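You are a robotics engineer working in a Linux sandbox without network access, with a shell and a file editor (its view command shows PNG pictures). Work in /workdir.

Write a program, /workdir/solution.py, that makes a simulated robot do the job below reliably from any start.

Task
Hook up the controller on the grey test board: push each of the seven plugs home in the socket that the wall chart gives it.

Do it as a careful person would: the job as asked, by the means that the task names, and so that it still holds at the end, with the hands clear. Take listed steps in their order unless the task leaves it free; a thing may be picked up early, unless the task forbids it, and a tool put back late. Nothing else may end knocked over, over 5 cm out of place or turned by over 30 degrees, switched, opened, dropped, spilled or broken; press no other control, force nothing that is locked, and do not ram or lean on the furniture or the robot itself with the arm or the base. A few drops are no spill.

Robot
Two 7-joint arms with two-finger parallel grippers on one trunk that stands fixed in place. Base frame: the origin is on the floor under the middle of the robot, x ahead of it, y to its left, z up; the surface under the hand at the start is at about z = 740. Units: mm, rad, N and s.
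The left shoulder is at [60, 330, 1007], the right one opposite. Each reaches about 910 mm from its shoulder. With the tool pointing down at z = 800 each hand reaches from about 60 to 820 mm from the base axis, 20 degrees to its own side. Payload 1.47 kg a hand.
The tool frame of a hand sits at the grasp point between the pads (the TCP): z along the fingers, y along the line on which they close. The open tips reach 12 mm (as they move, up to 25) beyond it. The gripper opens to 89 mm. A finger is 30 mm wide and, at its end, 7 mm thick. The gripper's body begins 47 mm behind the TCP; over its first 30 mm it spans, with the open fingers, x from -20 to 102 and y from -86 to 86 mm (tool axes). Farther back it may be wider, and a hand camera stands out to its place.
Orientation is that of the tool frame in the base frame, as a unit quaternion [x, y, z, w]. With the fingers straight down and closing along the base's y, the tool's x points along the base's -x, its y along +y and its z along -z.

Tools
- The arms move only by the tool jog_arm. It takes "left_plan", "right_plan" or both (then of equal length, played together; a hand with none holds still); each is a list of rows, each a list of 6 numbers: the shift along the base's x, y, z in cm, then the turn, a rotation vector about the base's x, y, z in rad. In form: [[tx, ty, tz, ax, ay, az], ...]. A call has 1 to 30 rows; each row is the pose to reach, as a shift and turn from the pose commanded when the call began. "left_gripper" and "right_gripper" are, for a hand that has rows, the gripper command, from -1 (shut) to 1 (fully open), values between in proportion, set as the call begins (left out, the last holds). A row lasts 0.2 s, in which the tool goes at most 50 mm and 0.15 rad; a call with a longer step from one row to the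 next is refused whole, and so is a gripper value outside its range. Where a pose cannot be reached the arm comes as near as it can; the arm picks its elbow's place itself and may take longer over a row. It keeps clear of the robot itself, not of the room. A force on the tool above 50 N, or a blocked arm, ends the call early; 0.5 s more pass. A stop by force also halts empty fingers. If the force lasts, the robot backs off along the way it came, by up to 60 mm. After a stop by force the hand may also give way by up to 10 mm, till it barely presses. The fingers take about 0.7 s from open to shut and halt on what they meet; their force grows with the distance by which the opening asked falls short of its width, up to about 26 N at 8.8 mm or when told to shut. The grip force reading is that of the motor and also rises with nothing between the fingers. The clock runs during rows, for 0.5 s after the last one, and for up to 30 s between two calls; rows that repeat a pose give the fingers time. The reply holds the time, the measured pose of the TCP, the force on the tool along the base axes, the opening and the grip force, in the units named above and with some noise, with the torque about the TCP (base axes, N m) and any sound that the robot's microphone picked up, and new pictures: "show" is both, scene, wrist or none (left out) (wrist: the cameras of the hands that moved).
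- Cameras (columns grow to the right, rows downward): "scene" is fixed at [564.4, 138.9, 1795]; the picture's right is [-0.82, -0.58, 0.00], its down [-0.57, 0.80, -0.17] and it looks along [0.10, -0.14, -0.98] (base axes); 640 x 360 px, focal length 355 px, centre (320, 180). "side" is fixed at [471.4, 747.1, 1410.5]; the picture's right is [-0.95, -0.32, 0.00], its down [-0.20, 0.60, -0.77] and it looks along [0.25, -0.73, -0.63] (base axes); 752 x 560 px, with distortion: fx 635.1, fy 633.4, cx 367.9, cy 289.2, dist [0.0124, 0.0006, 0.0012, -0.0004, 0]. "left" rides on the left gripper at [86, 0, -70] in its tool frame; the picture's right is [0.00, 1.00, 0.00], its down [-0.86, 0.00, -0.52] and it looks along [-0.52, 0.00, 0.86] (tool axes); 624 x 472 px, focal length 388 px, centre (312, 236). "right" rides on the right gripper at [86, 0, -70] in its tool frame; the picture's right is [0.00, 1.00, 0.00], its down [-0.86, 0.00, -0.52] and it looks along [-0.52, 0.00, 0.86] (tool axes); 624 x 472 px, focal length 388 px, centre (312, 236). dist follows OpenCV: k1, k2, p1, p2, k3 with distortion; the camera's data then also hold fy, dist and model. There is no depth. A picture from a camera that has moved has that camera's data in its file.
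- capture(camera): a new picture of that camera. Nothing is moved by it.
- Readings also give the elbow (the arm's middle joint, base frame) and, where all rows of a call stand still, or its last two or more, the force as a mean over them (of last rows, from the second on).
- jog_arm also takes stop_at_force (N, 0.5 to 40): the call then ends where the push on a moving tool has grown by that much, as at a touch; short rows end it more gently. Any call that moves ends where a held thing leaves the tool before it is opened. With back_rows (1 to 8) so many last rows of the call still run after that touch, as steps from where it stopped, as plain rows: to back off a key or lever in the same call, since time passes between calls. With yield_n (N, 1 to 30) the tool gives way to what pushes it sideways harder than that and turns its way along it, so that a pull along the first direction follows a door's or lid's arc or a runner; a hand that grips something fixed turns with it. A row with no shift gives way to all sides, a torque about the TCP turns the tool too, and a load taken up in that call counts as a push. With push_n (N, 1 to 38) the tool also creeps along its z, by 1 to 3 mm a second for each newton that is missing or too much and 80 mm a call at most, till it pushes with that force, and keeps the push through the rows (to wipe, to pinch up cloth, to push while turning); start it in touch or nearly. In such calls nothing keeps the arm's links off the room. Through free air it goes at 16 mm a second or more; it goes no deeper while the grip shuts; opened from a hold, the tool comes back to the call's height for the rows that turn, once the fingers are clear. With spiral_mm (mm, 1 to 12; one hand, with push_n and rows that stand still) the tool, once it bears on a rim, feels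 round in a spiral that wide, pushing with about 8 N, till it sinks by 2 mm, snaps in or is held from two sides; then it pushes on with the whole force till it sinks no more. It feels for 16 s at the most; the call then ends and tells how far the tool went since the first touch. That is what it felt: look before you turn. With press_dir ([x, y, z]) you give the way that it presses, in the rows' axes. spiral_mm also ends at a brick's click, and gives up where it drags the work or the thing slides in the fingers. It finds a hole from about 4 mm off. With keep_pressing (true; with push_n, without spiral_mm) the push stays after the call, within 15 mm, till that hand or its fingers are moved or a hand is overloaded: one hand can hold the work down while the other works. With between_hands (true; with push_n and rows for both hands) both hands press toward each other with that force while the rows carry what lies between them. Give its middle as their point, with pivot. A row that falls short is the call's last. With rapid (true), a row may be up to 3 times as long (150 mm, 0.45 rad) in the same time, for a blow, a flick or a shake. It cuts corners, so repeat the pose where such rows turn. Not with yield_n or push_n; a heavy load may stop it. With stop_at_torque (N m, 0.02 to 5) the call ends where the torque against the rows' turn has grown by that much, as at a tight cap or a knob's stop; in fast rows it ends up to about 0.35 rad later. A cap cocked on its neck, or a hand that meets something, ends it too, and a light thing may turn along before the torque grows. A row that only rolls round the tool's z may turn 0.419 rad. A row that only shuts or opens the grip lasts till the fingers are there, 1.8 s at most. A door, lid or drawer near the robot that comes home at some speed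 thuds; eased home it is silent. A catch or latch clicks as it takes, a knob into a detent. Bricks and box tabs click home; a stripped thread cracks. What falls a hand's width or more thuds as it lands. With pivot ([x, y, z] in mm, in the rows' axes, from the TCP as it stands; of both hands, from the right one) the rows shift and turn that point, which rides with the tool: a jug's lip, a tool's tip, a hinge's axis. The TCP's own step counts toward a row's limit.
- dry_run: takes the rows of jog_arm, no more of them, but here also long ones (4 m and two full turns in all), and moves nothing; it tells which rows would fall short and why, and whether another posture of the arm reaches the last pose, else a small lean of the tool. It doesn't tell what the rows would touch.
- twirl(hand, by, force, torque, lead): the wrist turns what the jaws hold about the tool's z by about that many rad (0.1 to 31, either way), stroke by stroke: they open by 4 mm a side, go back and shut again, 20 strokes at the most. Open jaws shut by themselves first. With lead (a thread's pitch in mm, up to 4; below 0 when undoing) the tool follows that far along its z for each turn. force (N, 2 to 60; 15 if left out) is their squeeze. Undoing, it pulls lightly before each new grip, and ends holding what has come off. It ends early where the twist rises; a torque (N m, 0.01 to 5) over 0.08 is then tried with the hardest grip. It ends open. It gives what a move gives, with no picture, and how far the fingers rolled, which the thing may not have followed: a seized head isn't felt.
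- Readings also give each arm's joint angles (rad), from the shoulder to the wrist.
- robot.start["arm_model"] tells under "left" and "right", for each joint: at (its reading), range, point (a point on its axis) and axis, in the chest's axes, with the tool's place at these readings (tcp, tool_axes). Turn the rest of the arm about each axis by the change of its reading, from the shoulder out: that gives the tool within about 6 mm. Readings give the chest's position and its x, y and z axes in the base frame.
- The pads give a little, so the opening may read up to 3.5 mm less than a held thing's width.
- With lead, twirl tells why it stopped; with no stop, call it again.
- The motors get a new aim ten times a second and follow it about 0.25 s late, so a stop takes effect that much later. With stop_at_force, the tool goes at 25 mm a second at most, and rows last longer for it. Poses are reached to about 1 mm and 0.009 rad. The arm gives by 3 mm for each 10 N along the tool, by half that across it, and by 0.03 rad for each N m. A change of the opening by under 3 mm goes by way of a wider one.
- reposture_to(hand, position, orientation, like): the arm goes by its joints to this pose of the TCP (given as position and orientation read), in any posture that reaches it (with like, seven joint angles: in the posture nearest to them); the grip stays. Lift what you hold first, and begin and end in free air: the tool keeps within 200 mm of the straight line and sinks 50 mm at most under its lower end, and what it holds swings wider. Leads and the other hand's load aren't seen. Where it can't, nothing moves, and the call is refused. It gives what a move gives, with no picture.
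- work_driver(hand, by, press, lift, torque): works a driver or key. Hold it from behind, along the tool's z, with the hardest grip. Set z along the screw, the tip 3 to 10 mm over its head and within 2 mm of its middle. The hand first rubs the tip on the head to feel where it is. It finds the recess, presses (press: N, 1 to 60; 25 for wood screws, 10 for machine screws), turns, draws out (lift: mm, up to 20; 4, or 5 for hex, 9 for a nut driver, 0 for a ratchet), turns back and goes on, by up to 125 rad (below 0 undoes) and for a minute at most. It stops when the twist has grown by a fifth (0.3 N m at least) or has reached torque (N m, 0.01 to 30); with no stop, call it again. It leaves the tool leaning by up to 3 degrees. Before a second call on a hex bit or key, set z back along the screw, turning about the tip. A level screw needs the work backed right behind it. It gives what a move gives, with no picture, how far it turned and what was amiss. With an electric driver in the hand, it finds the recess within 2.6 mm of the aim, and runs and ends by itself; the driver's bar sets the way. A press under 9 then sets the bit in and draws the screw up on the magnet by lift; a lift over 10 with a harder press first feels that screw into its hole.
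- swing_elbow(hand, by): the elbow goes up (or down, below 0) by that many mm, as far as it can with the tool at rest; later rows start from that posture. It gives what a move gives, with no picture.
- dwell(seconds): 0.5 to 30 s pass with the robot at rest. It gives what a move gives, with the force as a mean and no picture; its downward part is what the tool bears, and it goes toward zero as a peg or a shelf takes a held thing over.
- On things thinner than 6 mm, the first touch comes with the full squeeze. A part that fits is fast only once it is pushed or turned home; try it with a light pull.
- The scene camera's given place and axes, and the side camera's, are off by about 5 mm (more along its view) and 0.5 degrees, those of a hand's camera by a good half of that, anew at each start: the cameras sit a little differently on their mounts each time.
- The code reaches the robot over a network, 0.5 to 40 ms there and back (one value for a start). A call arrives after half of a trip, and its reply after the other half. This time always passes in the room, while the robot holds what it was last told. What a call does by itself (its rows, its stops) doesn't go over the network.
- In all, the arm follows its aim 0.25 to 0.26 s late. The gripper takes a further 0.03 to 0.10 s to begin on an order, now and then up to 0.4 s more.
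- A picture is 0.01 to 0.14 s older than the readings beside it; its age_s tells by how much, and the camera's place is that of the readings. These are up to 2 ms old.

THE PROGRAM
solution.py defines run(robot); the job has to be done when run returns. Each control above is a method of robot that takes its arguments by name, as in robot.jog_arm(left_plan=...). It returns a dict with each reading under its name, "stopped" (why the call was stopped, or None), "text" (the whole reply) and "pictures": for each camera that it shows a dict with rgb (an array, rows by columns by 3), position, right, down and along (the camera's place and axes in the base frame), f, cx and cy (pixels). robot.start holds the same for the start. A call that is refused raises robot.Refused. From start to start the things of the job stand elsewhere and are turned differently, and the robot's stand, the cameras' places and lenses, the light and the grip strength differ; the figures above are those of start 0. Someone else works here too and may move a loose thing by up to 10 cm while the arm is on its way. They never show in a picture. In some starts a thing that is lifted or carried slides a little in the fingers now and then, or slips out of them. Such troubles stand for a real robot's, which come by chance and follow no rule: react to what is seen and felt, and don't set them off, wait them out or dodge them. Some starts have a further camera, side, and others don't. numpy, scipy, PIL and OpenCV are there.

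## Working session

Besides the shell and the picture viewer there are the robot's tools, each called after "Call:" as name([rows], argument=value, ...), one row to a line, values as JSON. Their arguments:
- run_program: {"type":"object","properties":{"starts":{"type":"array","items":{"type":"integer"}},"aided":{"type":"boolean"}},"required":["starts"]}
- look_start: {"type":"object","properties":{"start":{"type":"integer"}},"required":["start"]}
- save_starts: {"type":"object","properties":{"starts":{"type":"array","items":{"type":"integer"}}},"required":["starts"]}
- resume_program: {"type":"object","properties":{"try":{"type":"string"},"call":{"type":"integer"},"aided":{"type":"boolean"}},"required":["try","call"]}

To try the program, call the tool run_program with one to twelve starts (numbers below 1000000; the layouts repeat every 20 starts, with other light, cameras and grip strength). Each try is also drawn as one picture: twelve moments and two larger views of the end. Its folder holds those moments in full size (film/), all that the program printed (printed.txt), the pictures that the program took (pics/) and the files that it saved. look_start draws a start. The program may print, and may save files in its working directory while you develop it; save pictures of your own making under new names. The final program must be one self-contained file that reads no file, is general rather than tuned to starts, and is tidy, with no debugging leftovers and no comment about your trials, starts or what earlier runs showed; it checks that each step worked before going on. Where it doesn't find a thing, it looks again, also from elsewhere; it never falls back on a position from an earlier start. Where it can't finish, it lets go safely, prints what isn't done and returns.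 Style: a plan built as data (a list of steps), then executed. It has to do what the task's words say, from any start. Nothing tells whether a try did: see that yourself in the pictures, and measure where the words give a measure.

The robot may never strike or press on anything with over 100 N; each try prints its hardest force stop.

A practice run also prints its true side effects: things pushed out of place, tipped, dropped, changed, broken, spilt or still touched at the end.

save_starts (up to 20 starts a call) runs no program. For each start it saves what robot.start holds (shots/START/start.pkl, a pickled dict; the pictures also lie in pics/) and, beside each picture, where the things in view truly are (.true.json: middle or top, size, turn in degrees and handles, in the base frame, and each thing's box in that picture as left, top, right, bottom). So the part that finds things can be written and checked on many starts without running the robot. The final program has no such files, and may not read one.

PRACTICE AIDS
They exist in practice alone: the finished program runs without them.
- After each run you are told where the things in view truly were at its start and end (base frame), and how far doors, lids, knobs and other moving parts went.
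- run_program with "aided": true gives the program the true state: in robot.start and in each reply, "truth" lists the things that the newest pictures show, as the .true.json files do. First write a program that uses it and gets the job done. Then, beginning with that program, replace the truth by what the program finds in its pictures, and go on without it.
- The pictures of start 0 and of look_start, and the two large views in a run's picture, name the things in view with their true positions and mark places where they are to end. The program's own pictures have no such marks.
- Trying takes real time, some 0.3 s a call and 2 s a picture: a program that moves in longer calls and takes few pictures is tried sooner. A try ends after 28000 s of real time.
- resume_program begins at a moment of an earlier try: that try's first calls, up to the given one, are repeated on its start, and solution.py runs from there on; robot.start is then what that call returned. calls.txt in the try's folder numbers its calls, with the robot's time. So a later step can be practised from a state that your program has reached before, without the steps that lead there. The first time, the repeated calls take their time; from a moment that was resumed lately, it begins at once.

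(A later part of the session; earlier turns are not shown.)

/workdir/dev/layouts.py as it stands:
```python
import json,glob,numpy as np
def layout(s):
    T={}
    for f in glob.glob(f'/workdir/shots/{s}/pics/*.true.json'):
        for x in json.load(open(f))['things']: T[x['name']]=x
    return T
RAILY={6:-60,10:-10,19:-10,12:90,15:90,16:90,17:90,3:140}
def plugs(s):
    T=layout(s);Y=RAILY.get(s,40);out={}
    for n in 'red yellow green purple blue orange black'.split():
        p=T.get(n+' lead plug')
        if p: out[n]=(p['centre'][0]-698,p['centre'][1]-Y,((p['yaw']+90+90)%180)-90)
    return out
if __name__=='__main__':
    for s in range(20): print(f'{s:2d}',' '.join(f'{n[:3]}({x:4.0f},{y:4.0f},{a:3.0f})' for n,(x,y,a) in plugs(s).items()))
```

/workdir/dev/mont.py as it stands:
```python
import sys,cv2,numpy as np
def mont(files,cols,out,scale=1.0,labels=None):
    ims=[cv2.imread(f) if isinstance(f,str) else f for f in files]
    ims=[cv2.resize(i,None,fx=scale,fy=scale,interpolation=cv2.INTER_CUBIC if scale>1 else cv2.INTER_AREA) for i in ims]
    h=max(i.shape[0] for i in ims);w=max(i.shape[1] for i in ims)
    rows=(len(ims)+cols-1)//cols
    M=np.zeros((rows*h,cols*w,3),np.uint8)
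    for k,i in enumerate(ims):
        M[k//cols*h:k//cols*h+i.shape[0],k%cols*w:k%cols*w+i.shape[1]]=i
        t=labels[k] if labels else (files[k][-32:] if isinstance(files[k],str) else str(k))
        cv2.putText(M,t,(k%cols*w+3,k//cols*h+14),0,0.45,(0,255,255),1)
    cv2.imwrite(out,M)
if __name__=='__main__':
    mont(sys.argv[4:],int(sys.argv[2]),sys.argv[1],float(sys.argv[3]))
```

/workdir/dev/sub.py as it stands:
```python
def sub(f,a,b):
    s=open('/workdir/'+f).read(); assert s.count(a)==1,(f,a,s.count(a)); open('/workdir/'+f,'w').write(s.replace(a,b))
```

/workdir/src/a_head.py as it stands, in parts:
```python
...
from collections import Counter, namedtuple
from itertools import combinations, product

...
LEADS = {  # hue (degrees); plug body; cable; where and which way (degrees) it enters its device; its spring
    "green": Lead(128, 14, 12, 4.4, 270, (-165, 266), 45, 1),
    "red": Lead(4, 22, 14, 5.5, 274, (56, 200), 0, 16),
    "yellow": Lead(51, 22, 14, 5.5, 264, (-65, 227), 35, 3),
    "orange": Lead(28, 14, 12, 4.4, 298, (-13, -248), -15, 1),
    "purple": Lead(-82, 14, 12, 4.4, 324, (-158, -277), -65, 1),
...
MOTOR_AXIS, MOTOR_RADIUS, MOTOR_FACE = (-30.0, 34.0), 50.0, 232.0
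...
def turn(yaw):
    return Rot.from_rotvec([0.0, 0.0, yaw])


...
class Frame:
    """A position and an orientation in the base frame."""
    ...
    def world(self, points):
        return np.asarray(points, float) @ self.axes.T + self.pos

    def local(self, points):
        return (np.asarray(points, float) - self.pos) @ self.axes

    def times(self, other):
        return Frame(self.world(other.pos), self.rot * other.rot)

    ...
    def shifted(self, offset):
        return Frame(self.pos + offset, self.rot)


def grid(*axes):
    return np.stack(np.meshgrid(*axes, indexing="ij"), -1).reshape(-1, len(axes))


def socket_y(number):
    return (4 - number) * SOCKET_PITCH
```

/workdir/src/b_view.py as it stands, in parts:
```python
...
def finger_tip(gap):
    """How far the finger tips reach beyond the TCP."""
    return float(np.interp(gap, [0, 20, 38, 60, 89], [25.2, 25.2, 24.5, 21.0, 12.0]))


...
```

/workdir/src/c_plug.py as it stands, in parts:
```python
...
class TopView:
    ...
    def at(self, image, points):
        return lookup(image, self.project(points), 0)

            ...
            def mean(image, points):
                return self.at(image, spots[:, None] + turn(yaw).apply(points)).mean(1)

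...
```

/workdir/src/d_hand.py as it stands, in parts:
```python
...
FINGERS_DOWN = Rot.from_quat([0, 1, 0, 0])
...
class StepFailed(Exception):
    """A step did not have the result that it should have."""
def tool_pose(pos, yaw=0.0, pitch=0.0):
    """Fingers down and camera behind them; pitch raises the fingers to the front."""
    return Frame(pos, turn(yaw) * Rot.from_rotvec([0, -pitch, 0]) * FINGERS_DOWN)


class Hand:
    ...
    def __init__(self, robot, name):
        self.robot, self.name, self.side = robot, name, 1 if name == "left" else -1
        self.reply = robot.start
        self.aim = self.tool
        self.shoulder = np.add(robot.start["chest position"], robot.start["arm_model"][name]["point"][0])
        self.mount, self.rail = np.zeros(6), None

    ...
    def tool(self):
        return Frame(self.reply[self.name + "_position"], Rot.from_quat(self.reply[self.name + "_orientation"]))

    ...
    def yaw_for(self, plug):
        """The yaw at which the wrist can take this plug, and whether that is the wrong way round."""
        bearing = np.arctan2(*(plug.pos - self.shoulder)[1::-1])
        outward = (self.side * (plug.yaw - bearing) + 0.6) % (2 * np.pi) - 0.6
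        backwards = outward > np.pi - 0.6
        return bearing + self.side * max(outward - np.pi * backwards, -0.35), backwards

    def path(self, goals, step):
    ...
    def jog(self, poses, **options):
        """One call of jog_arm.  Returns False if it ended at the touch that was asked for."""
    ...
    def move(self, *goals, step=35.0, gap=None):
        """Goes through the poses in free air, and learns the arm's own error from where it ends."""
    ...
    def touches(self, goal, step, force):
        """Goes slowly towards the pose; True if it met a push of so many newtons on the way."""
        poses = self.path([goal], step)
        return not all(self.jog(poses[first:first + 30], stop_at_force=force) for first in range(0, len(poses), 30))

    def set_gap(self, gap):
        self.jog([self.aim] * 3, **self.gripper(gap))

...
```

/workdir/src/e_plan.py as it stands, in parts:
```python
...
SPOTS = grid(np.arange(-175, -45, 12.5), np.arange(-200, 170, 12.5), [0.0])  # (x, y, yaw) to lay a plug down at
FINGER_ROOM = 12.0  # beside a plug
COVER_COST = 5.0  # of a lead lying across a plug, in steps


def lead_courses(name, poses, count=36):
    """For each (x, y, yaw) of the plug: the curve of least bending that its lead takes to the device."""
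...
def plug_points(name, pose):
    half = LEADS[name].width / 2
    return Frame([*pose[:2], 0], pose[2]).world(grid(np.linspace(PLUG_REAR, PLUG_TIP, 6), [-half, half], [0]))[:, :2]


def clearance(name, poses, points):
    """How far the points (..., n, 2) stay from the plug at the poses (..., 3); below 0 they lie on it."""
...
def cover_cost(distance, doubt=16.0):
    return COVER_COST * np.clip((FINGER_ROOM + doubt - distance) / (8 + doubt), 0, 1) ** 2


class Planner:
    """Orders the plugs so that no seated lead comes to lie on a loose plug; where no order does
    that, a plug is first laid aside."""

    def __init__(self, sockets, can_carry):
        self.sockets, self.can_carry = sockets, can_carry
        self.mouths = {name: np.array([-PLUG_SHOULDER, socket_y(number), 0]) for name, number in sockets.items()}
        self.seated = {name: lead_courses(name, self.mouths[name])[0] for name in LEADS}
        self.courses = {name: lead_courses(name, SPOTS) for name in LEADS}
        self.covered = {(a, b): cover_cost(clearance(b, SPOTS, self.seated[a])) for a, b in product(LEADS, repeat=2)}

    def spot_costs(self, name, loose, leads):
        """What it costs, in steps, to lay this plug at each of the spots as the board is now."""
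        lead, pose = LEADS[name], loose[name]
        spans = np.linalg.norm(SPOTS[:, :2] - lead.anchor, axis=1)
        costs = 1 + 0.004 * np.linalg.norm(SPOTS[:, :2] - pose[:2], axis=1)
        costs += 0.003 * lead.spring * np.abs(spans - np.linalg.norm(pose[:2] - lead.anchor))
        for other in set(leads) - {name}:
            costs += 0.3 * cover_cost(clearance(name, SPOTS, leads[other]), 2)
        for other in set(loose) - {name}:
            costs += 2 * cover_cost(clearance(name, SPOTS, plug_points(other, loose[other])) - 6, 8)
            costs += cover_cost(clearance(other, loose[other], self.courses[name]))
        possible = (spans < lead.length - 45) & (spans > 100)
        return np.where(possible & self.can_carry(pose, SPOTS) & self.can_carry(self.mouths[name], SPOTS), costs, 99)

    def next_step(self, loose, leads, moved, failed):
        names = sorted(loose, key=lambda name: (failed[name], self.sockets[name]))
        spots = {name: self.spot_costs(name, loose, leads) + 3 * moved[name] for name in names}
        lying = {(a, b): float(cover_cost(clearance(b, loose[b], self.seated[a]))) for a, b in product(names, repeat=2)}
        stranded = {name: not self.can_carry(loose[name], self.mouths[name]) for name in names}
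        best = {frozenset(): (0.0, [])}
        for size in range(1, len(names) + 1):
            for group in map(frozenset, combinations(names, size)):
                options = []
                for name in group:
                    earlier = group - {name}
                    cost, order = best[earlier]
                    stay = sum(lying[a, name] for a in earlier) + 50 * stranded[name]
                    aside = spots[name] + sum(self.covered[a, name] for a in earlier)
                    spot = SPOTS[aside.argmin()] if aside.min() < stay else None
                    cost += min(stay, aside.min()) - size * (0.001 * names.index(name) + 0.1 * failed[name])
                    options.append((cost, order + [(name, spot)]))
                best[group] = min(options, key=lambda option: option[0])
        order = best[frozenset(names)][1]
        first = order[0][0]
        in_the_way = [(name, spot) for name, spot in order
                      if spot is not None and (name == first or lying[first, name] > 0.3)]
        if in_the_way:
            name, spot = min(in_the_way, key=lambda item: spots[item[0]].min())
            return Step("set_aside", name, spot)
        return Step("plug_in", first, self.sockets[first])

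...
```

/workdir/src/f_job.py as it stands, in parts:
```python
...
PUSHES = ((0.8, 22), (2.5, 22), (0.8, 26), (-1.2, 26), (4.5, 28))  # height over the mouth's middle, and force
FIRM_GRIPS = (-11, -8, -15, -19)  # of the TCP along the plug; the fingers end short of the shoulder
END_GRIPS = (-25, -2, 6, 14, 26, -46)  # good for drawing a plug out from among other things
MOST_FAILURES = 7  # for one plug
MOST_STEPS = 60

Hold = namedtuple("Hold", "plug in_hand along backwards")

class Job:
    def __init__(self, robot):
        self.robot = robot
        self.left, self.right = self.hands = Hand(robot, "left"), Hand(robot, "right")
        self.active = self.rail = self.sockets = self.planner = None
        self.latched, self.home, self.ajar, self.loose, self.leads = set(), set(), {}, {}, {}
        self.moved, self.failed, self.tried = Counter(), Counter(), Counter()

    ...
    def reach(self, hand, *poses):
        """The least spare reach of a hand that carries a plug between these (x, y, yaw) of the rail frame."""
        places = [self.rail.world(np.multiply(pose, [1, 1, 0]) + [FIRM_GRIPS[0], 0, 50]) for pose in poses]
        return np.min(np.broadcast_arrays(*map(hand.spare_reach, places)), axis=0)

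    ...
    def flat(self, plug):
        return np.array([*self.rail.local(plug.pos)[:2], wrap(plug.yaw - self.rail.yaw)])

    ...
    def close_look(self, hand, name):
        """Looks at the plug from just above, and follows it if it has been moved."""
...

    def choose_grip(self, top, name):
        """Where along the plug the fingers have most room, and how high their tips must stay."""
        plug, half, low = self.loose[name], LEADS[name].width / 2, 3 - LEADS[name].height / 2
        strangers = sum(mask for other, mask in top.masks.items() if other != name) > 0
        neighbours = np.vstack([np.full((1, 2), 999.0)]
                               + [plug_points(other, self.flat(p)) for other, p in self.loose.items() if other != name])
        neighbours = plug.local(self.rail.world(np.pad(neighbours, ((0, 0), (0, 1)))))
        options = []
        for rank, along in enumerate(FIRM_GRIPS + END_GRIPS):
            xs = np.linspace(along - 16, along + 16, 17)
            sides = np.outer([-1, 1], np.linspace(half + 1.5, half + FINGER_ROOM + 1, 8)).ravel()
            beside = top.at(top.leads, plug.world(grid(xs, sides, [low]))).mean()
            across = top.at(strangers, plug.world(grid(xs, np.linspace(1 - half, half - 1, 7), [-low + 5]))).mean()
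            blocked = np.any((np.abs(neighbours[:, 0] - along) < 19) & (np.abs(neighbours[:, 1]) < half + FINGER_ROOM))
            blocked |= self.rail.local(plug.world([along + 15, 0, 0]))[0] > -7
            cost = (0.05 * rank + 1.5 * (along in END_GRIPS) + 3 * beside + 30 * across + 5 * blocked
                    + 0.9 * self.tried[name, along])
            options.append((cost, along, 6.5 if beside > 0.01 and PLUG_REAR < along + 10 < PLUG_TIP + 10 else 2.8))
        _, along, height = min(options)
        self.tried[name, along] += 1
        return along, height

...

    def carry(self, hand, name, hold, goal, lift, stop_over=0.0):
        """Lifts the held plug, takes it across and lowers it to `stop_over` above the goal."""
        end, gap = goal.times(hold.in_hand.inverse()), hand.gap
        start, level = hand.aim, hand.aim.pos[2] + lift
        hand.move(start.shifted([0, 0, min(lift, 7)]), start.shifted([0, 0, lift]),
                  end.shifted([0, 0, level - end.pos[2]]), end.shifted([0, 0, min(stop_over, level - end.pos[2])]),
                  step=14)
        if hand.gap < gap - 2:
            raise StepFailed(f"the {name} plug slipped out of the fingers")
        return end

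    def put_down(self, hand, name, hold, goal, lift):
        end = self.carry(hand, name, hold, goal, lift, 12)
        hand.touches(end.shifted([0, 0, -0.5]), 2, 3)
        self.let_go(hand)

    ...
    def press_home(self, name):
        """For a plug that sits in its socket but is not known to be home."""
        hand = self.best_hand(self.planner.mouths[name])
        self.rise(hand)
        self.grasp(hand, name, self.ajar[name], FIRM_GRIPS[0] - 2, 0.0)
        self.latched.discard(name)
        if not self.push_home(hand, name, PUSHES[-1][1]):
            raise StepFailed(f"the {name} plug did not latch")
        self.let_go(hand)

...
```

```bash
cd /workdir && cat dev/load.py && cat > dev/t_sweep.py <<'EOF'
exec(open('/workdir/dev/load.py').read())
import re,glob
SOCK={'green': 1, 'red': 2, 'yellow': 3, 'orange': 4, 'purple': 5, 'black': 6, 'blue': 7}
full={n[:3]:n for n in SOCK}
rows=[]
for d in sorted(sum((glob.glob(a) for a in sys.argv[1:]),[])):
    last=None;step=None
    for l in open(d+'/printed.txt'):
        m=re.match(r'\d+ t=\S+ (set_aside|plug_in|press_home):(\w+):?(.*)',l)
        if m: step=(m[1],m[2])
        if l.startswith('    survey'):
            cur={full[n]:np.array([int(x),int(y),np.radians(int(a))]) for n,x,y,a in re.findall(r'(\w{3})\((-?\d+),(-?\d+),(-?\d+)\)',l)}
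            if last and step and step[0]=='plug_in' and step[1] in last and step[1] not in cur:
                a=step[1]; mouth=np.array([-9,socket_y(SOCK[a]),0])
                C=lead_courses(a,last[a]+np.linspace(.1,1,19)[:,None]*(mouth-last[a]))
                for b in cur:
                    if b in last:
                        cl=np.array([[clearance(b,last[b],c[k:k+1]) for k in range(36)] for c in C]).min(0)
                        if cl.min()<3:
                            ks=np.where(cl<3)[0]
                            print(d[5:],a,b,np.round(last[b][:2]),'links',ks.min(),ks.max(),'seated cl',round(float(clearance(b,last[b],C[-1]))),'moved',round(np.linalg.norm((cur[b]-last[b])[:2])))
            last=cur
EOF
python dev/t_sweep.py 'runs/008*' 'runs/009*' 'runs/010*'
```

```text
import sys,pickle,time,json,glob
sys.path.insert(0,'/workdir/dev')
from mont import mont
exec(compile(''.join(open(f).read() for f in sorted(glob.glob('/workdir/src/*.py'))),'src','exec'))
np.set_printoptions(precision=2,suppress=True,linewidth=200)
def handview(r,h,mount=None):
    v=View(r['pictures'][h],mount); v.hide_fingers(Frame(r[h+'_position'],Rot.from_quat(r[h+'_orientation'])),r[h+'_finger_gap']); return v
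def loadpic(png):
    d=json.load(open(png[:-4]+'.json')); d['rgb']=cv2.imread(png)[...,::-1]; return d
def topdown(png,rail,mount=None,level=2.5,step=0.5,lines=True):
    v=View(loadpic(png),mount) if isinstance(png,str) else png; xs=np.arange(-260,100,step); ys=np.arange(-300,300,step)
    rgb,seen=v.resample(v.rgb,rail.world(grid(xs,ys,[level-20]).reshape(len(xs),len(ys),3)))
    im=(rgb*seen[...,None])[::-1,::-1,::-1].astype('uint8').copy(); k=1/step
    if lines:
      for x in range(-250,100,50): cv2.line(im,(0,int((100-x)*k)),(int(600*k),int((100-x)*k)),(200,200,200),1); cv2.putText(im,str(x),(2,int((100-x)*k)-2),0,.4,(0,255,255))
      for y in range(-250,300,50): cv2.line(im,(int((300-y)*k),0),(int((300-y)*k),int(360*k)),(200,200,200),1); cv2.putText(im,str(y),(int((300-y)*k)+2,int(360*k)-5),0,.4,(0,255,255))
    return im
008_start1 green yellow [-121.   87.] links 4 8 seated cl 24 moved 1
008_start1 orange blue [-115.  -57.] links 0 9 seated cl 20 moved 4
008_start4 green yellow [-118.   96.] links 0 6 seated cl 25 moved 1
008_start4 orange blue [-122.  -61.] links 0 9 seated cl 26 moved 1
009_start13 orange black [ -97. -173.] links 20 23 seated cl 22 moved 0
009_start19 blue orange [-60. -99.] links 0 0 seated cl 27 moved 1
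009_start3 green yellow [-66.  86.] links 0 0 seated cl 30 moved 1
009_start3 orange blue [-111.  -43.] links 3 7 seated cl 19 moved 0
010_start0 blue orange [-107.  -76.] links 2 5 seated cl 35 moved 1
010_start2 blue orange [-100.  -91.] links 3 6 seated cl 29 moved 2
010_start2 orange black [-105. -167.] links 19 22 seated cl 26 moved 39
010_start5 green yellow [-136.   77.] links 1 6 seated cl 44 moved 0
010_start7 green yellow [-131.   83.] links 1 6 seated cl 39 moved 0
010_start8 green yellow [-121.   93.] links 5 9 seated cl 20 moved 1
010_start8 orange blue [-132.  -59.] links 3 7 seated cl 31 moved 2
010_start9 orange black [ -97. -188.] links 21 25 seated cl 25 moved 19
010_start9 orange blue [-126.  -87.] links 1 12 seated cl 34 moved 1
```

```bash
cd /workdir && python - <<'EOF'
import sys; sys.path.insert(0,'dev')
from sub import sub
f='src/e_plan.py'
sub(f,'''COVER_COST = 5.0  # of a lead lying across a plug, in steps
''','''COVER_COST = 5.0  # of a lead lying across a plug, in steps
DRAG_COST = 4.0  # of a lead sweeping along the board over a plug
''')
sub(f,'''    """Orders the plugs so that no seated lead comes to lie on a loose plug; where no order does
    that, a plug is first laid aside."""
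''','''    """Orders the plugs so that no lead drags a loose plug along or comes to lie on it; where no
    order does that, a plug is first laid aside."""
''')
sub(f,'''    def spot_costs(self, name, loose, leads):
''','''    def harm(self, name, pose, other, other_poses):
        """What it costs to plug in one plug from `pose` while the other lies at each of these poses."""
        courses = lead_courses(name, np.linspace(pose, self.mouths[name], 10))
        low_half = courses[1:, courses.shape[1] // 2:].reshape(-1, 2)
        dragged = np.clip(1 - clearance(other, other_poses, low_half) / 12, 0, 1)
        return np.maximum(cover_cost(clearance(other, other_poses, courses[-1])), DRAG_COST * dragged)

    def spot_costs(self, name, loose, leads):
''')
sub(f,'''        self.covered = {(a, b): cover_cost(clearance(b, SPOTS, self.seated[a])) for a, b in product(LEADS, repeat=2)}
''','')
sub(f,'''        lying = {(a, b): float(cover_cost(clearance(b, loose[b], self.seated[a]))) for a, b in product(names, repeat=2)}
''','''        lying = {(a, b): float(self.harm(a, loose[a], b, loose[b])) for a, b in permutations(names, 2)}
        laid = {(a, b): self.harm(a, loose[a], b, SPOTS) for a, b in permutations(names, 2)}
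''')
sub(f,"sum(self.covered[a, name] for a in earlier)","sum(laid[a, name] for a in earlier)")
sub('src/a_head.py',"combinations, product","combinations, permutations, product")
EOF
python dev/t_plan.py
```

```text
0 9 yel(-73,90>-138,112) RED YEL GRE ora(-67,-126>-125,-88) BLA BLU ORA PUR 3.2
1 9 yel(-68,103>-125,88) RED GRE YEL ora(-82,-94>-125,-175) BLA BLU PUR ORA[21] 3.2
2 10 yel(-92,125>-138,125) RED gre(-96,65>-150,50) YEL GRE BLA ora(-126,-103>-112,-88) BLU ORA[25] PUR 2.7
3 8 GRE YEL RED[18] BLA ora(-118,-119>-112,-175) BLU PUR ORA[15] 2.1
4 9 RED GRE YEL[20] blu(-72,-69>-125,-62) BLA pur(-89,-3>-125,0) ORA BLU PUR 2.7
5 8 RED GRE YEL ora(-102,-101>-125,-175) BLU PUR BLA ORA[21] 2.1
6 9 yel(-94,87>-175,100) RED GRE YEL ora(-66,-139>-125,-175) BLU PUR BLA ORA[21] 2.7
7 8 RED GRE YEL ora(-74,-105>-125,-100) BLA ORA BLU PUR 2.0
8 11 yel(-62,113>-150,150) RED gre(-106,57>-150,50) YEL GRE blu(-68,-68>-125,-62) BLA pur(-81,-18>-125,-12) ORA[20] BLU PUR 3.5
9 9 yel(-107,104>-138,100) RED YEL GRE BLA blu(-94,-56>-125,-62) ORA[19] BLU PUR 2.9
10 10 yel(-102,86>-125,88) RED GRE YEL ora(-68,-138>-125,-100) BLA BLU pur(-83,-16>-125,-12) ORA[20] PUR 3.0
11 9 yel(-102,93>-125,88) RED GRE YEL ora(-115,-136>-125,-175) BLU PUR BLA ORA[21] 2.7
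12 9 RED gre(-142,67>-162,62) YEL GRE ora(-113,-115>-125,-112) BLA ORA BLU PUR 2.9
13 9 gre(-103,62>-150,50) YEL RED GRE BLA pur(-96,-19>-125,-12) ORA[19] BLU PUR 2.6
14 8 yel(-74,109>-125,88) RED GRE YEL BLA BLU ORA[15] PUR[24] 2.2
15 9 yel(-75,80>-175,125) RED YEL GRE[23] BLA pur(-77,-24>-125,-12) ORA BLU PUR 2.6
16 10 yel(-96,93>-138,88) RED GRE YEL ora(-75,-87>-125,-112) BLA pur(-72,-13>-125,0) ORA BLU PUR 3.0
17 9 gre(-106,71>-162,62) YEL RED GRE ora(-55,-107>-88,-62) BLA BLU ORA PUR 3.1
18 8 YEL RED[23] GRE BLA BLU pur(-74,-4>-125,0) ORA PUR 2.3
19 9 yel(-98,106>-138,125) RED YEL GRE ora(-59,-99>-125,-175) BLA BLU PUR ORA[21] 3.1
```

```bash
cd /workdir && cp -r src src_bak_010 && python - <<'EOF'
import sys,re; sys.path.insert(0,'dev')
from sub import sub
f='src/f_job.py'
s=open(f).read()
a=s.index('    def choose_grip(self'); b=s.index('    def carry(self')
new='''    def crowding(self, top, name, along):
        """What it costs to bring the fingers down at this place along the plug, and whether they
        would stand over a lead there."""
        plug, half, height = self.loose[name], LEADS[name].width / 2, LEADS[name].height
        strangers = sum(mask for other, mask in top.masks.items() if other != name) > 0
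        xs, levels = np.linspace(along - 18, along + 18, 19), [3 - height / 2, 3 + height / 2]
        sides = np.outer([-1, 1], np.linspace(half + 1.5, half + FINGER_ROOM + 1, 8)).ravel()
        beside = top.at(top.leads, plug.world(grid(xs, sides, levels[:1]))).mean()
        pressed = top.at(strangers, plug.world(grid(xs, sides, levels))).mean()
        across = top.at(strangers, plug.world(grid(xs, np.linspace(-half, half, 7), levels[1:]))).mean()
        place = self.flat(plug.shifted(along * plug.axes[:, 0]))
        things = [plug_points(other, self.flat(p)) for other, p in self.loose.items() if other != name]
        things += [plug_points(other, self.planner.mouths[other]) for other in {*self.home, *self.ajar}]
        fingers = Frame([*place[:2], 0], place[2])
        near = np.abs(fingers.local(np.pad(np.vstack([[(999, 999)], *things]), ((0, 0), (0, 1)))))
        blocked = np.any((near[:, 0] < 19) & (near[:, 1] < half + FINGER_ROOM))
        corners = fingers.world(grid([-15, 15], [-half - FINGER_ROOM, half + FINGER_ROOM], [0]))
        outside = corners[:, 0].max() > -5 or corners[:, 1].max() > MOTOR_FACE - 8
        return 3 * beside + 12 * pressed + 40 * across + 5 * blocked + 20 * outside, beside > 0.01

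    def choose_grip(self, top, name):
        """The grip with most room.  Where none has room, the fingers come down before or behind the
        plug and slide along it, which pushes a lead that lies across it out of their way."""
        options = []
        for rank, along in enumerate(GRIPS):
            cost, over_lead = self.crowding(top, name, along)
            options.append((cost + 0.05 * rank, Grip(along, along, TIPS_HIGH if over_lead else TIPS_LOW)))
        for entry in ENTRIES:
            along = GRIPS[0] - 4 * (entry < 0)
            options.append((self.crowding(top, name, entry)[0] + 1 + 0.012 * abs(entry - along),
                            Grip(entry, along, TIPS_HIGH)))
        tried = self.tried[name]
        _, grip = min((cost + sum(0.9 * (abs(grip.entry - entry) < 6) for entry in tried), grip)
                      for cost, grip in options)
        tried.append(grip.entry)
        return grip

    def grasp(self, hand, name, plug, grip):
        lead = LEADS[name]
        yaw, backwards = hand.yaw_for(plug)
        entry, goal = (tool_pose(plug.world([along, 0, grip.height - lead.height / 2 + finger_tip(lead.width)]), yaw)
                       for along in (grip.entry, grip.along))
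        opening = lead.width + 9 + 30 * abs(np.sin(yaw - plug.yaw))
        hand.move(entry.shifted([0, 0, 86 + self.rail.pos[2] - plug.pos[2]]), gap=opening)
        hand.jammed = abs(hand.gap - opening) > 8
        if hand.jammed:
            raise StepFailed(f"the {hand.name} gripper does not open")
        hand.move(entry.shifted([0, 0, 35]), step=20)
        if hand.touches(entry, 3, 4):
            if hand.tool.pos[2] - entry.pos[2] + grip.height > TIPS_HIGH - 1:
                raise StepFailed(f"a finger met something beside the {name} plug")
            hand.jog([hand.aim.shifted([0, 0, 1.2])])
        if grip.entry != grip.along and hand.touches(goal, 4, 7):
            raise StepFailed(f"the fingers could not slide up to the {name} plug")
        hand.set_gap(0)
        if abs(hand.gap - lead.width) > 1.5:
            raise StepFailed(f"the {name} plug is not between the fingers")
        x, _, z = hand.tool.local(plug.pos)
        in_hand = Frame([x, 0, z], FINGERS_DOWN * turn(np.pi * backwards))
        return Hold(hand.tool.times(in_hand), in_hand, backwards)

    def take(self, hand, name):
        """Takes a loose plug.  One that had to be drawn out from under something, or could be had
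        only backwards, is laid down again so that it can be taken well; then None is returned."""
        grip = self.choose_grip(self.close_look(hand, name), name)
        hold = self.grasp(hand, name, self.loose[name], grip)
        if grip.entry != grip.along:
            out = grip.entry - grip.along - 20 if grip.entry < 0 else min(grip.entry, -45 - self.flat(hold.plug)[0])
            self.put_down(hand, name, hold, hold.plug.shifted(out * hold.plug.axes[:, 0] * [1, 1, 0]), 1.5)
        elif hold.backwards:
            self.put_down(hand, name, hold, Frame(hold.plug.pos, self.rail.yaw), 12)
        else:
            return hold

'''
s=s[:a]+new+s[b:]
open(f,'w').write(s)
sub(f,'''FIRM_GRIPS = (-11, -8, -15, -19)  # of the TCP along the plug; the fingers end short of the shoulder
END_GRIPS = (-25, -2, 6, 14, 26, -46)  # good for drawing a plug out from among other things
''','''GRIPS = (-11, -8, -15, -19)  # of the TCP along the plug; the fingers end short of the shoulder
ENTRIES = (*range(-75, -20, 5), *range(0, 70, 5))  # from where the fingers may slide to a grip
TIPS_LOW, TIPS_HIGH = 2.8, 6.5  # over the board; high tips pass over a lead that lies flat
''')
sub(f,'''Hold = namedtuple("Hold", "plug in_hand along backwards")''','''Grip = namedtuple("Grip", "entry along height")
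Hold = namedtuple("Hold", "plug in_hand backwards")''')
sub(f,"self.moved, self.failed, self.tried = Counter(), Counter(), Counter()","self.moved, self.failed, self.tried = Counter(), Counter(), {name: [] for name in LEADS}")
sub(f,"[FIRM_GRIPS[0], 0, 50]","[GRIPS[0], 0, 50]")
sub(f,"return np.min(np.broadcast_arrays(*map(hand.spare_reach, places)), axis=0)","return np.min(np.broadcast_arrays(*map(hand.spare_reach, places)), axis=0) - 999 * hand.jammed")
sub(f,"self.grasp(hand, name, self.ajar[name], FIRM_GRIPS[0] - 2, 0.0)","self.grasp(hand, name, self.ajar[name], Grip(GRIPS[2], GRIPS[2], 0.0))")
sub('src/d_hand.py',"self.mount, self.rail = np.zeros(6), None","self.mount, self.rail, self.jammed = np.zeros(6), None, False")
EOF
grep -n "FIRM_GRIPS\|END_GRIPS" src/*.py dev/tail2.py
```

```text
(no output)
```

```bash
cd /workdir && python - <<'EOF'
import sys,re; sys.path.insert(0,'dev')
from sub import sub
f='src/f_job.py'
sub(f,'''        hold = self.grasp(hand, name, self.loose[name], grip)
''','''        hold = self.grasp(hand, name, self.loose[name], grip)
        self.tried[name].clear()
''')
EOF
cat > dev/naive.py <<'EOF'

COVER_COST = DRAG_COST = 0.0
DEV_PICS = True
EOF
cat src/*.py dev/tail2.py dev/naive.py > solution.py && python -c "
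import ast;ast.parse(open('solution.py').read())" && python dev/t_find.py survey '/workdir/runs/010_start5' | tail -15
```

```text
survey 139 mean [-0.4  -0.36 -0.08] std [0.38 0.35 0.67] min [-1.32 -1.74 -1.82] max [0.88 0.46 1.9 ]
seat 173 mean [-0.61] std [0.46] min [-1.54] max [0.54]
```

Call:
run_program(starts=[21,22,28,36], aided=true)

```text
start 21: the program ran to its end; ended at 567 s after 352 calls; force stops 0; side effects: none; picture: runs/011_start21/film.png
truly, at the start (base frame, mm): red lead middle [627.0, 236.0, 749.0]; red lead plug middle [613.0, 215.0, 751.0], turned -79.0 degrees; yellow lead middle [562.0, 210.0, 751.0]; yellow lead plug middle [630.0, 143.0, 751.0], turned -92.0 degrees; green lead middle [521.0, 184.0, 750.0]; green lead plug middle [614.0, 80.0, 750.0], turned -101.0 degrees; purple lead middle [509.0, -96.0, 750.0]; purple lead plug middle [598.0, 31.0, 750.0], turned -78.0 degrees; blue lead middle [539.0, -128.0, 747.0]; blue lead plug middle [582.0, -16.0, 750.0], turned -79.0 degrees; orange lead middle [586.0, -139.0, 752.0]; orange lead plug middle [616.0, -54.0, 750.0], turned -100.0 degrees; black lead middle [664.0, -161.0, 751.0]; black lead plug middle [660.0, -129.0, 750.0], turned -86.0 degrees; lithium cell middle [533.0, -377.0, 775.0], turned -90.0 degrees; lithium cell middle [599.0, -377.0, 775.0], turned -90.0 degrees
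truly, at the end (base frame, mm): red lead middle [663.0, 188.0, 759.0]; red lead plug middle [684.0, 132.0, 766.0], turned -90.0 degrees; yellow lead middle [583.0, 201.0, 751.0]; yellow lead plug middle [675.0, 164.0, 751.0], turned -73.0 degrees; green lead middle [559.0, 207.0, 753.0]; green lead plug middle [689.0, 178.0, 765.0], turned -90.0 degrees; purple lead middle [559.0, -93.0, 754.0]; purple lead plug middle [689.0, -6.0, 765.0], turned -90.0 degrees; blue lead middle [578.0, -148.0, 753.0]; blue lead plug middle [689.0, -98.0, 765.0], turned -90.0 degrees; orange lead middle [636.0, -86.0, 759.0]; orange lead plug middle [689.0, 40.0, 765.0], turned -90.0 degrees; black lead middle [664.0, -161.0, 751.0]; black lead plug middle [660.0, -129.0, 750.0], turned -86.0 degrees; yellow nut driver middle [558.0, 463.0, 809.0], turned -90.0 degrees; lithium cell middle [533.0, -377.0, 775.0], turned -90.0 degrees
 256)
    survey 266 home ['blu', 'gre', 'ora', 'pur', 'red'] unl {} bla(-27,108,-161) yel(-26,111,11)
266 t=437.6 plug_in:yellow:3
    grip 268 Grip(entry=-75, along=-15, height=6.5) [-26.26 110.71   9.72]
plug_in: the fingers could not slide up to the yellow plug
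272 t=449.4 let_go:left
276 t=454.9 search:(-183, 110, 256)
    survey 278 home ['blu', 'gre', 'ora', 'pur', 'red'] unl {} bla(-24,110,-162) yel(-23,113,11)
    PLAN set_aside:black:[-50, 0, 0] plug_in:black:6 plug_in:yellow:3
278 t=456.9 set_aside:black:[-50, 0, 0]
    grip 280 Grip(entry=65, along=-11, height=6.5) [ -20.86  110.87 -159.34]
set_aside: the fingers could not slide up to the black plug
284 t=468.3 let_go:left
288 t=473.3 search:(-183, 110, 256)
    survey 290 home ['blu', 'gre', 'ora', 'pur', 'red'] unl {} bla(-22,119,-171) yel(-22,118,10)
    PLAN plug_in:yellow:3 set_aside:black:[-50, 0, 0] plug_in:black:6
290 t=475.5 plug_in:yellow:3
    grip 292 Grip(entry=-75, along=-15, height=6.5) [-21.66 119.34  14.46]
plug_in: the fingers could not slide up to the yellow plug
296 t=487.1 let_go:left
300 t=492.1 search:(-183, 110, 256)
302 t=494.6 search:(-183, -110, 256)
    survey 304 home ['blu', 'gre', 'ora', 'pur', 'red'] unl {} bla(-45,-170,7) yel(-23,120,17)
    PLAN plug_in:black:6 plug_in:yellow:3
304 t=497.2 plug_in:black:6
plug_in: the black plug is not where it was
310 t=505.3 let_go:right
312 t=507.8 search:(-183, 110, 256)
314 t=509.9 search:(-183, -110, 256)
316 t=512.6 search:(-83, 130, 256)
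322 t=521.2 search:(-83, -130, 256)
    survey 324 home ['blu', 'gre', 'ora', 'pur', 'red'] unl {} bla(-24,122,-169) yel(-23,118,12)
    PLAN plug_in:yellow:3 set_aside:black:[-50, 0, 0] plug_in:black:6
324 t=523.6 plug_in:yellow:3
    grip 326 Grip(entry=-65, along=-15, height=6.5) [-23.71 119.64  15.5 ]
plug_in: the fingers could not slide up to the yellow plug
330 t=534.9 let_go:left
    survey 334 home ['blu', 'gre', 'ora', 'pur', 'red'] unl {} bla(-22,119,-160) yel(-23,115,-5)
    PLAN set_aside:black:[-50, 0, 0] plug_in:black:6
334 t=539.9 set_aside:black:[-50, 0, 0]
    grip 336 Grip(entry=65, along=-11, height=6.5) [ -20.9   117.65 -152.47]
set_aside: the fingers could not slide up to the black plug
340 t=551.1 let_go:left
344 t=556.1 search:(-183, 110, 256)
346 t=558.1 search:(-183, -110, 256)
    survey 348 home ['blu', 'gre', 'ora', 'pur', 'red'] unl {} bla(-45,-170,8) yel(-23,125,19)
    PLAN 
348 t=560.5 park:left
350 t=564.9 park:right
Not plugged in: yellow, black
cpu 57

start 22: the program ran to its end; ended at 506 s after 301 calls; force stops 0; side effects: none; picture: runs/011_start22/film.png
truly, at the start (base frame, mm): red lead middle [619.0, 244.0, 750.0]; red lead plug middle [574.0, 222.0, 751.0], turned -87.0 degrees; yellow lead middle [551.0, 226.0, 751.0]; yellow lead plug middle [606.0, 165.0, 751.0], turned -89.0 degrees; green lead middle [508.0, 196.0, 750.0]; green lead plug middle [602.0, 105.0, 750.0], turned -101.0 degrees; purple lead middle [493.0, -99.0, 750.0]; purple lead plug middle [566.0, 27.0, 750.0], turned -81.0 degrees; blue lead middle [564.0, -101.0, 751.0]; blue lead plug middle [624.0, 14.0, 750.0], turned -92.0 degrees; orange lead middle [571.0, -151.0, 752.0]; orange lead plug middle [572.0, -63.0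, 750.0], turned -93.0 degrees; black lead middle [646.0, -155.0, 752.0]; black lead plug middle [592.0, -128.0, 750.0], turned -84.0 degrees; lithium cell middle [533.0, -377.0, 775.0], turned -90.0 degrees; yellow nut driver middle [558.0, 463.0, 809.0], turned -90.0 degrees
truly, at the end (base frame, mm): red lead middle [653.0, 199.0, 754.0]; red lead plug middle [688.0, 132.0, 765.0], turned -88.0 degrees; yellow lead middle [597.0, 169.0, 755.0]; yellow lead plug middle [688.0, 87.0, 765.0], turned -94.0 degrees; green lead middle [555.0, 208.0, 755.0]; green lead plug middle [689.0, 178.0, 765.0], turned -90.0 degrees; purple lead middle [592.0, -118.0, 760.0]; purple lead plug middle [689.0, -6.0, 765.0], turned -90.0 degrees; blue lead middle [579.0, -142.0, 754.0]; blue lead plug middle [689.0, -98.0, 765.0], turned -90.0 degrees; orange lead middle [642.0, -92.0, 765.0]; orange lead plug middle [688.0, 40.0, 765.0], turned -89.0 degrees; black lead middle [675.0, -128.0, 757.0]; black lead plug middle [689.0, -51.0, 765.0], turned -90.0 degrees; yellow nut driver middle [558.0, 463.0, 809.0], turned -90.0 degrees; lithium cell middle [533.0, -377.0, 775.0], turned -90.0 degrees
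91,152,36)
177 t=292.1 plug_in:black:6
    grip 183 Grip(entry=-11, along=-11, height=2.8) [ -93.01 -153.35  -11.06]
    held 187 right gap 16.9 in_hand [-11.06   0.    22.32] tipz 3.1
    sight 190 [-0.11  0.61 -0.  ]
    push 193 True [16.7  0.3  0.3] snap  | [16.4  0.2  0. ]  
    survey 197 home ['bla', 'ora', 'pur', 'red', 'yel'] unl {} blu(-80,-29,-2) gre(-91,151,35)
197 t=326.2 plug_in:blue:7
    grip 199 Grip(entry=-19, along=-19, height=2.8) [-79.9  -28.57  -2.61]
    held 203 right gap 13.6 in_hand [-19.79   0.    21.3 ] tipz 2.1
    sight 206 [ 0.   -0.02  0.  ]
    push 209 False [6.7 0.3 0. ]   | [ 1.3  0.  -0.5]  nostop
    push 212 False [ 5.2  0.  -0.6]   | [-1.8 -0.3 -0.4]  nostop
    push 215 False [ 6.7  0.4 -2. ]   | [ 0.3  0.3 -1.4]  nostop
    push 218 False [ 7.4  1.7 -3. ]   | [ 0.8  3.4 -5.8]  nostop
    push 221 False [ 8.3  0.6 -1.4]   | [ 2.5  1.9 -3.7]  nostop
plug_in: the blue plug would not go into socket 7
226 t=389.2 let_go:right
    survey 229 home ['bla', 'ora', 'pur', 'red', 'yel'] unl {} blu(-80,-28,-1) gre(-92,152,35)
    PLAN plug_in:green:1 plug_in:blue:7
229 t=392.1 plug_in:green:1
    grip 235 Grip(entry=-30, along=-15, height=6.5) [-88.38 152.3   37.33]
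    held 240 left gap 15.0 in_hand [-15.32   0.    26.48] tipz 7.2
    survey 247 home ['bla', 'ora', 'pur', 'red', 'yel'] unl {} blu(-80,-28,-1) gre(-109,142,37)
    PLAN plug_in:green:1 plug_in:blue:7
247 t=420.1 plug_in:green:1
    grip 249 Grip(entry=-60, along=-15, height=6.5) [-109.3   141.3    36.38]
    held 254 left gap 13.8 in_hand [-16.23   0.    26.1 ] tipz 6.9
    survey 261 home ['bla', 'ora', 'pur', 'red', 'yel'] unl {} blu(-80,-28,-1) gre(-154,101,2)
    PLAN plug_in:green:1 plug_in:blue:7
261 t=441.6 plug_in:green:1
    grip 263 Grip(entry=-11, along=-11, height=2.8) [-154.74  100.26    2.13]
    held 267 left gap 13.6 in_hand [-11.88   0.    21.85] tipz 2.6
    sight 270 [ 0.01 -0.04 -0.  ]
    push 273 True [16.2  0.5 -0.3] snap  | [16.   0.5 -0.5]  
    survey 277 home ['bla', 'gre', 'ora', 'pur', 'red', 'yel'] unl {} blu(-80,-28,-1)
277 t=468.2 plug_in:blue:7
    grip 283 Grip(entry=-11, along=-11, height=2.8) [-80.68 -28.04  -1.32]
    held 287 right gap 13.8 in_hand [-10.73   0.    21.92] tipz 2.7
    sight 290 [0.48 0.13 0.  ]
    push 293 True [14.1  0.3 -0.3] snap  | [13.9  0.2 -0.5]  
    survey 297 home ['bla', 'blu', 'gre', 'ora', 'pur', 'red', 'yel'] unl {} 
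297 t=500.9 park:right
299 t=503.9 park:left
All seven plugs are home.
cpu 43

start 28: the program ran to its end; ended at 827 s after 524 calls; force stops 0; side effects: none; picture: runs/011_start28/film.png
truly, at the start (base frame, mm): red lead middle [627.0, 238.0, 749.0]; red lead plug middle [611.0, 212.0, 751.0], turned -92.0 degrees; yellow lead middle [564.0, 217.0, 751.0]; yellow lead plug middle [636.0, 153.0, 751.0], turned -93.0 degrees; green lead middle [504.0, 194.0, 750.0]; green lead plug middle [592.0, 97.0, 750.0], turned -101.0 degrees; purple lead middle [516.0, -99.0, 750.0]; purple lead plug middle [617.0, 22.0, 750.0], turned -76.0 degrees; blue lead middle [556.0, -128.0, 747.0]; blue lead plug middle [630.0, -28.0, 750.0], turned -79.0 degrees; orange lead middle [573.0, -155.0, 753.0]; orange lead plug middle [581.0, -70.0, 750.0], turned -92.0 degrees; black lead middle [658.0, -141.0, 751.0]; black lead plug middle [642.0, -98.0, 750.0], turned -89.0 degrees; yellow nut driver middle [558.0, 463.0, 809.0], turned -90.0 degrees; lithium cell middle [533.0, -377.0, 775.0], turned -90.0 degrees
truly, at the end (base frame, mm): red lead middle [653.0, 191.0, 753.0]; red lead plug middle [689.0, 132.0, 764.0], turned -90.0 degrees; yellow lead middle [577.0, 208.0, 751.0]; yellow lead plug middle [664.0, 158.0, 751.0], turned -84.0 degrees; green lead middle [566.0, 209.0, 753.0]; green lead plug middle [687.0, 178.0, 765.0], turned -91.0 degrees; purple lead middle [555.0, -98.0, 755.0]; purple lead plug middle [688.0, -6.0, 765.0], turned -91.0 degrees; blue lead middle [579.0, -144.0, 751.0]; blue lead plug middle [689.0, -98.0, 765.0], turned -90.0 degrees; orange lead middle [636.0, -86.0, 760.0]; orange lead plug middle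 [689.0, 40.0, 765.0], turned -87.0 degrees; black lead middle [661.0, -140.0, 751.0]; black lead plug middle [651.0, -98.0, 750.0], turned -93.0 degrees; yellow nut driver middle [558.0, 463.0, 809.0], turned -90.0 degrees; lithium cell middle [533.0, -377.0, 775.0], turned -90.0 degrees
re', 'ora', 'pur', 'red'] unl {} bla(-32,122,-172) yel(-34,118,7)
    PLAN set_aside:black:[-50, 0, 0] plug_in:black:6 plug_in:yellow:3
445 t=709.6 set_aside:black:[-50, 0, 0]
    grip 447 Grip(entry=-8, along=-8, height=6.5) [ -33.76  115.55 -166.87]
set_aside: a finger met something beside the black plug
450 t=718.2 let_go:left
454 t=723.0 search:(-183, 110, 256)
    survey 456 home ['blu', 'gre', 'ora', 'pur', 'red'] unl {} bla(-28,121,177) yel(-34,118,5)
    PLAN plug_in:yellow:3 set_aside:black:[-50, 0, 0] plug_in:black:6
456 t=725.3 plug_in:yellow:3
    grip 458 Grip(entry=-35, along=-15, height=6.5) [-33.43 118.26   5.14]
plug_in: the fingers could not slide up to the yellow plug
462 t=736.1 let_go:left
466 t=741.1 search:(-183, 110, 256)
468 t=743.8 search:(-183, -110, 256)
    survey 470 home ['blu', 'gre', 'ora', 'pur', 'red'] unl {} bla(-33,123,-172) yel(-34,118,7)
    PLAN set_aside:black:[-50, 0, 0] plug_in:black:6 plug_in:yellow:3
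470 t=746.6 set_aside:black:[-50, 0, 0]
    grip 472 Grip(entry=0, along=-11, height=6.5) [ -31.25  115.62 -165.02]
set_aside: a finger met something beside the black plug
475 t=755.6 let_go:left
479 t=760.3 search:(-183, 110, 256)
    survey 481 home ['blu', 'gre', 'ora', 'pur'] unl {'red': np.float64(-12.8)} bla(-28,116,-164) yel(-34,119,8)
    PLAN press_home:red plug_in:yellow:3 set_aside:black:[-50, 0, 0] plug_in:black:6
481 t=763.1 press_home:red
    held 485 left gap 21.9 in_hand [-14.83   0.    20.56] tipz 15.3
    push 490 True [ 1.9  0.1 -0.2]   | [ 1.9  0.1 -0.2]  
494 t=785.8 search:(-183, 110, 256)
496 t=787.8 search:(-183, -110, 256)
    survey 498 home ['blu', 'gre', 'ora', 'pur', 'red'] unl {} bla(-35,122,-172) yel(-34,118,8)
498 t=790.3 plug_in:yellow:3
    grip 500 Grip(entry=-11, along=-11, height=6.5) [-33.53 117.67   6.18]
plug_in: a finger met something beside the yellow plug
503 t=798.4 let_go:left
    survey 507 home ['blu', 'gre', 'ora', 'pur', 'red'] unl {} bla(-29,118,-167) yel(-34,118,7)
    PLAN set_aside:black:[-50, 0, 0] plug_in:black:6
507 t=803.2 set_aside:black:[-50, 0, 0]
    grip 509 Grip(entry=0, along=-11, height=6.5) [ -31.    114.68 -164.77]
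set_aside: a finger met something beside the black plug
512 t=811.7 let_go:left
516 t=816.6 search:(-183, 110, 256)
518 t=819.0 search:(-183, -110, 256)
    survey 520 home ['blu', 'gre', 'ora', 'pur', 'red'] unl {} bla(-34,122,-171) yel(-34,118,8)
    PLAN 
520 t=821.7 park:left
522 t=825.2 park:right
Not plugged in: yellow, black
cpu 78

start 36: the program ran to its end; ended at 813 s after 471 calls; force stops 0; side effects: none; picture: runs/011_start36/film.png
truly, at the start (base frame, mm): red lead middle [622.0, 269.0, 749.0]; red lead plug middle [584.0, 229.0, 751.0], turned -87.0 degrees; yellow lead middle [551.0, 260.0, 751.0]; yellow lead plug middle [602.0, 183.0, 751.0], turned -96.0 degrees; green lead middle [515.0, 237.0, 750.0]; green lead plug middle [608.0, 139.0, 750.0], turned -97.0 degrees; purple lead middle [525.0, -41.0, 750.0]; purple lead plug middle [626.0, 77.0, 750.0], turned -90.0 degrees; blue lead middle [533.0, -82.0, 748.0]; blue lead plug middle [565.0, 27.0, 750.0], turned -81.0 degrees; orange lead middle [589.0, -86.0, 752.0]; orange lead plug middle [623.0, 3.0, 750.0], turned -96.0 degrees; black lead middle [647.0, -106.0, 752.0]; black lead plug middle [600.0, -86.0, 750.0], turned -87.0 degrees; lithium cell middle [533.0, -327.0, 775.0], turned -90.0 degrees; lithium cell middle [599.0, -327.0, 775.0], turned -90.0 degrees
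truly, at the end (base frame, mm): red lead middle [652.0, 252.0, 751.0]; red lead plug middle [688.0, 182.0, 763.0], turned -90.0 degrees; yellow lead middle [607.0, 223.0, 755.0]; yellow lead plug middle [689.0, 136.0, 765.0], turned -90.0 degrees; green lead middle [584.0, 255.0, 757.0]; green lead plug middle [688.0, 228.0, 765.0], turned -91.0 degrees; purple lead middle [556.0, -45.0, 753.0]; purple lead plug middle [689.0, 44.0, 764.0], turned -90.0 degrees; blue lead middle [579.0, -94.0, 751.0]; blue lead plug middle [689.0, -48.0, 765.0], turned -90.0 degrees; orange lead middle [653.0, -38.0, 765.0]; orange lead plug middle [688.0, 90.0, 765.0], turned -90.0 degrees; black lead middle [674.0, -62.0, 760.0]; black lead plug middle [684.0, 0.0, 767.0], turned -95.0 degrees; lithium cell middle [533.0, -327.0, 775.0], turned -90.0 degrees; lithium cell middle [533.0, -391.0, 775.0], turned -90.0 degrees
press_home:red
350 t=607.8 press_home:red
    held 354 left gap 21.5 in_hand [-14.94   0.    17.57] tipz 12.2
    push 359 True [ 2.9 -0.3 -0.7]   | [ 2.7 -0.3 -0.8]  
    survey 363 home ['bla', 'blu', 'gre', 'ora', 'pur', 'yel'] unl {'red': np.float64(-13.2)} 
    PLAN press_home:red
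363 t=630.4 press_home:red
    held 367 left gap 22.0 in_hand [-16.31   0.    19.4 ] tipz 14.0
    push 372 True [ 1.7 -0.3 -1. ]   | [ 1.6 -0.3 -1. ]  
    survey 376 home ['bla', 'blu', 'gre', 'ora', 'pur', 'yel'] unl {'red': np.float64(-13.2)} 
    PLAN press_home:red
376 t=651.5 press_home:red
    held 380 left gap 21.9 in_hand [-14.75   0.    17.87] tipz 12.5
    push 385 True [ 3.3  0.  -1.5]   | [ 3.1  0.1 -1.6]  
    survey 389 home ['bla', 'blu', 'gre', 'ora', 'pur', 'yel'] unl {'red': np.float64(-13.2)} 
    PLAN press_home:red
389 t=674.3 press_home:red
    held 393 left gap 22.4 in_hand [-15.21   0.    17.3 ] tipz 11.9
    push 398 True [ 3.2  0.1 -1.9]   | [ 3.   0.2 -1.9]  
    survey 402 home ['bla', 'blu', 'gre', 'ora', 'pur', 'yel'] unl {'red': np.float64(-13.2)} 
    PLAN press_home:red
402 t=697.1 press_home:red
    held 406 left gap 22.4 in_hand [-13.87   0.    17.93] tipz 12.5
    push 411 True [ 1.8 -0.2 -0.4]   | [ 1.5 -0.1 -0.5]  
    survey 415 home ['bla', 'blu', 'gre', 'ora', 'pur', 'yel'] unl {'red': np.float64(-13.2)} 
    PLAN press_home:red
415 t=718.9 press_home:red
    held 419 left gap 21.9 in_hand [-14.85   0.    18.17] tipz 12.8
    push 424 True [ 1.7 -0.3 -0.7]   | [ 1.5 -0.2 -0.8]  
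    survey 428 home ['bla', 'blu', 'gre', 'ora', 'pur', 'yel'] unl {'red': np.float64(-13.2)} 
    PLAN press_home:red
428 t=741.0 press_home:red
    held 432 left gap 21.9 in_hand [-14.43   0.    20.15] tipz 14.7
    push 437 True [ 2.  -0.1 -0.6]   | [ 1.9  0.  -0.6]  
    survey 441 home ['bla', 'blu', 'gre', 'ora', 'pur', 'yel'] unl {'red': np.float64(-13.2)} 
    PLAN press_home:red
441 t=762.9 press_home:red
    held 445 left gap 21.9 in_hand [-14.81   0.    17.31] tipz 12.0
    push 450 True [ 2.   0.1 -0.5]   | [ 1.8  0.1 -0.6]  
    survey 454 home ['bla', 'blu', 'gre', 'ora', 'pur', 'yel'] unl {'red': np.float64(-13.2)} 
    PLAN press_home:red
454 t=785.2 press_home:red
    held 458 left gap 22.3 in_hand [-14.91   0.    17.3 ] tipz 11.9
    push 463 True [ 2.4  0.1 -0.6]   | [ 2.3  0.1 -0.7]  
    survey 467 home ['bla', 'blu', 'gre', 'ora', 'pur', 'red', 'yel'] unl {} 
467 t=807.9 park:left
469 t=811.3 park:right
All seven plugs are home.
cpu 51
```

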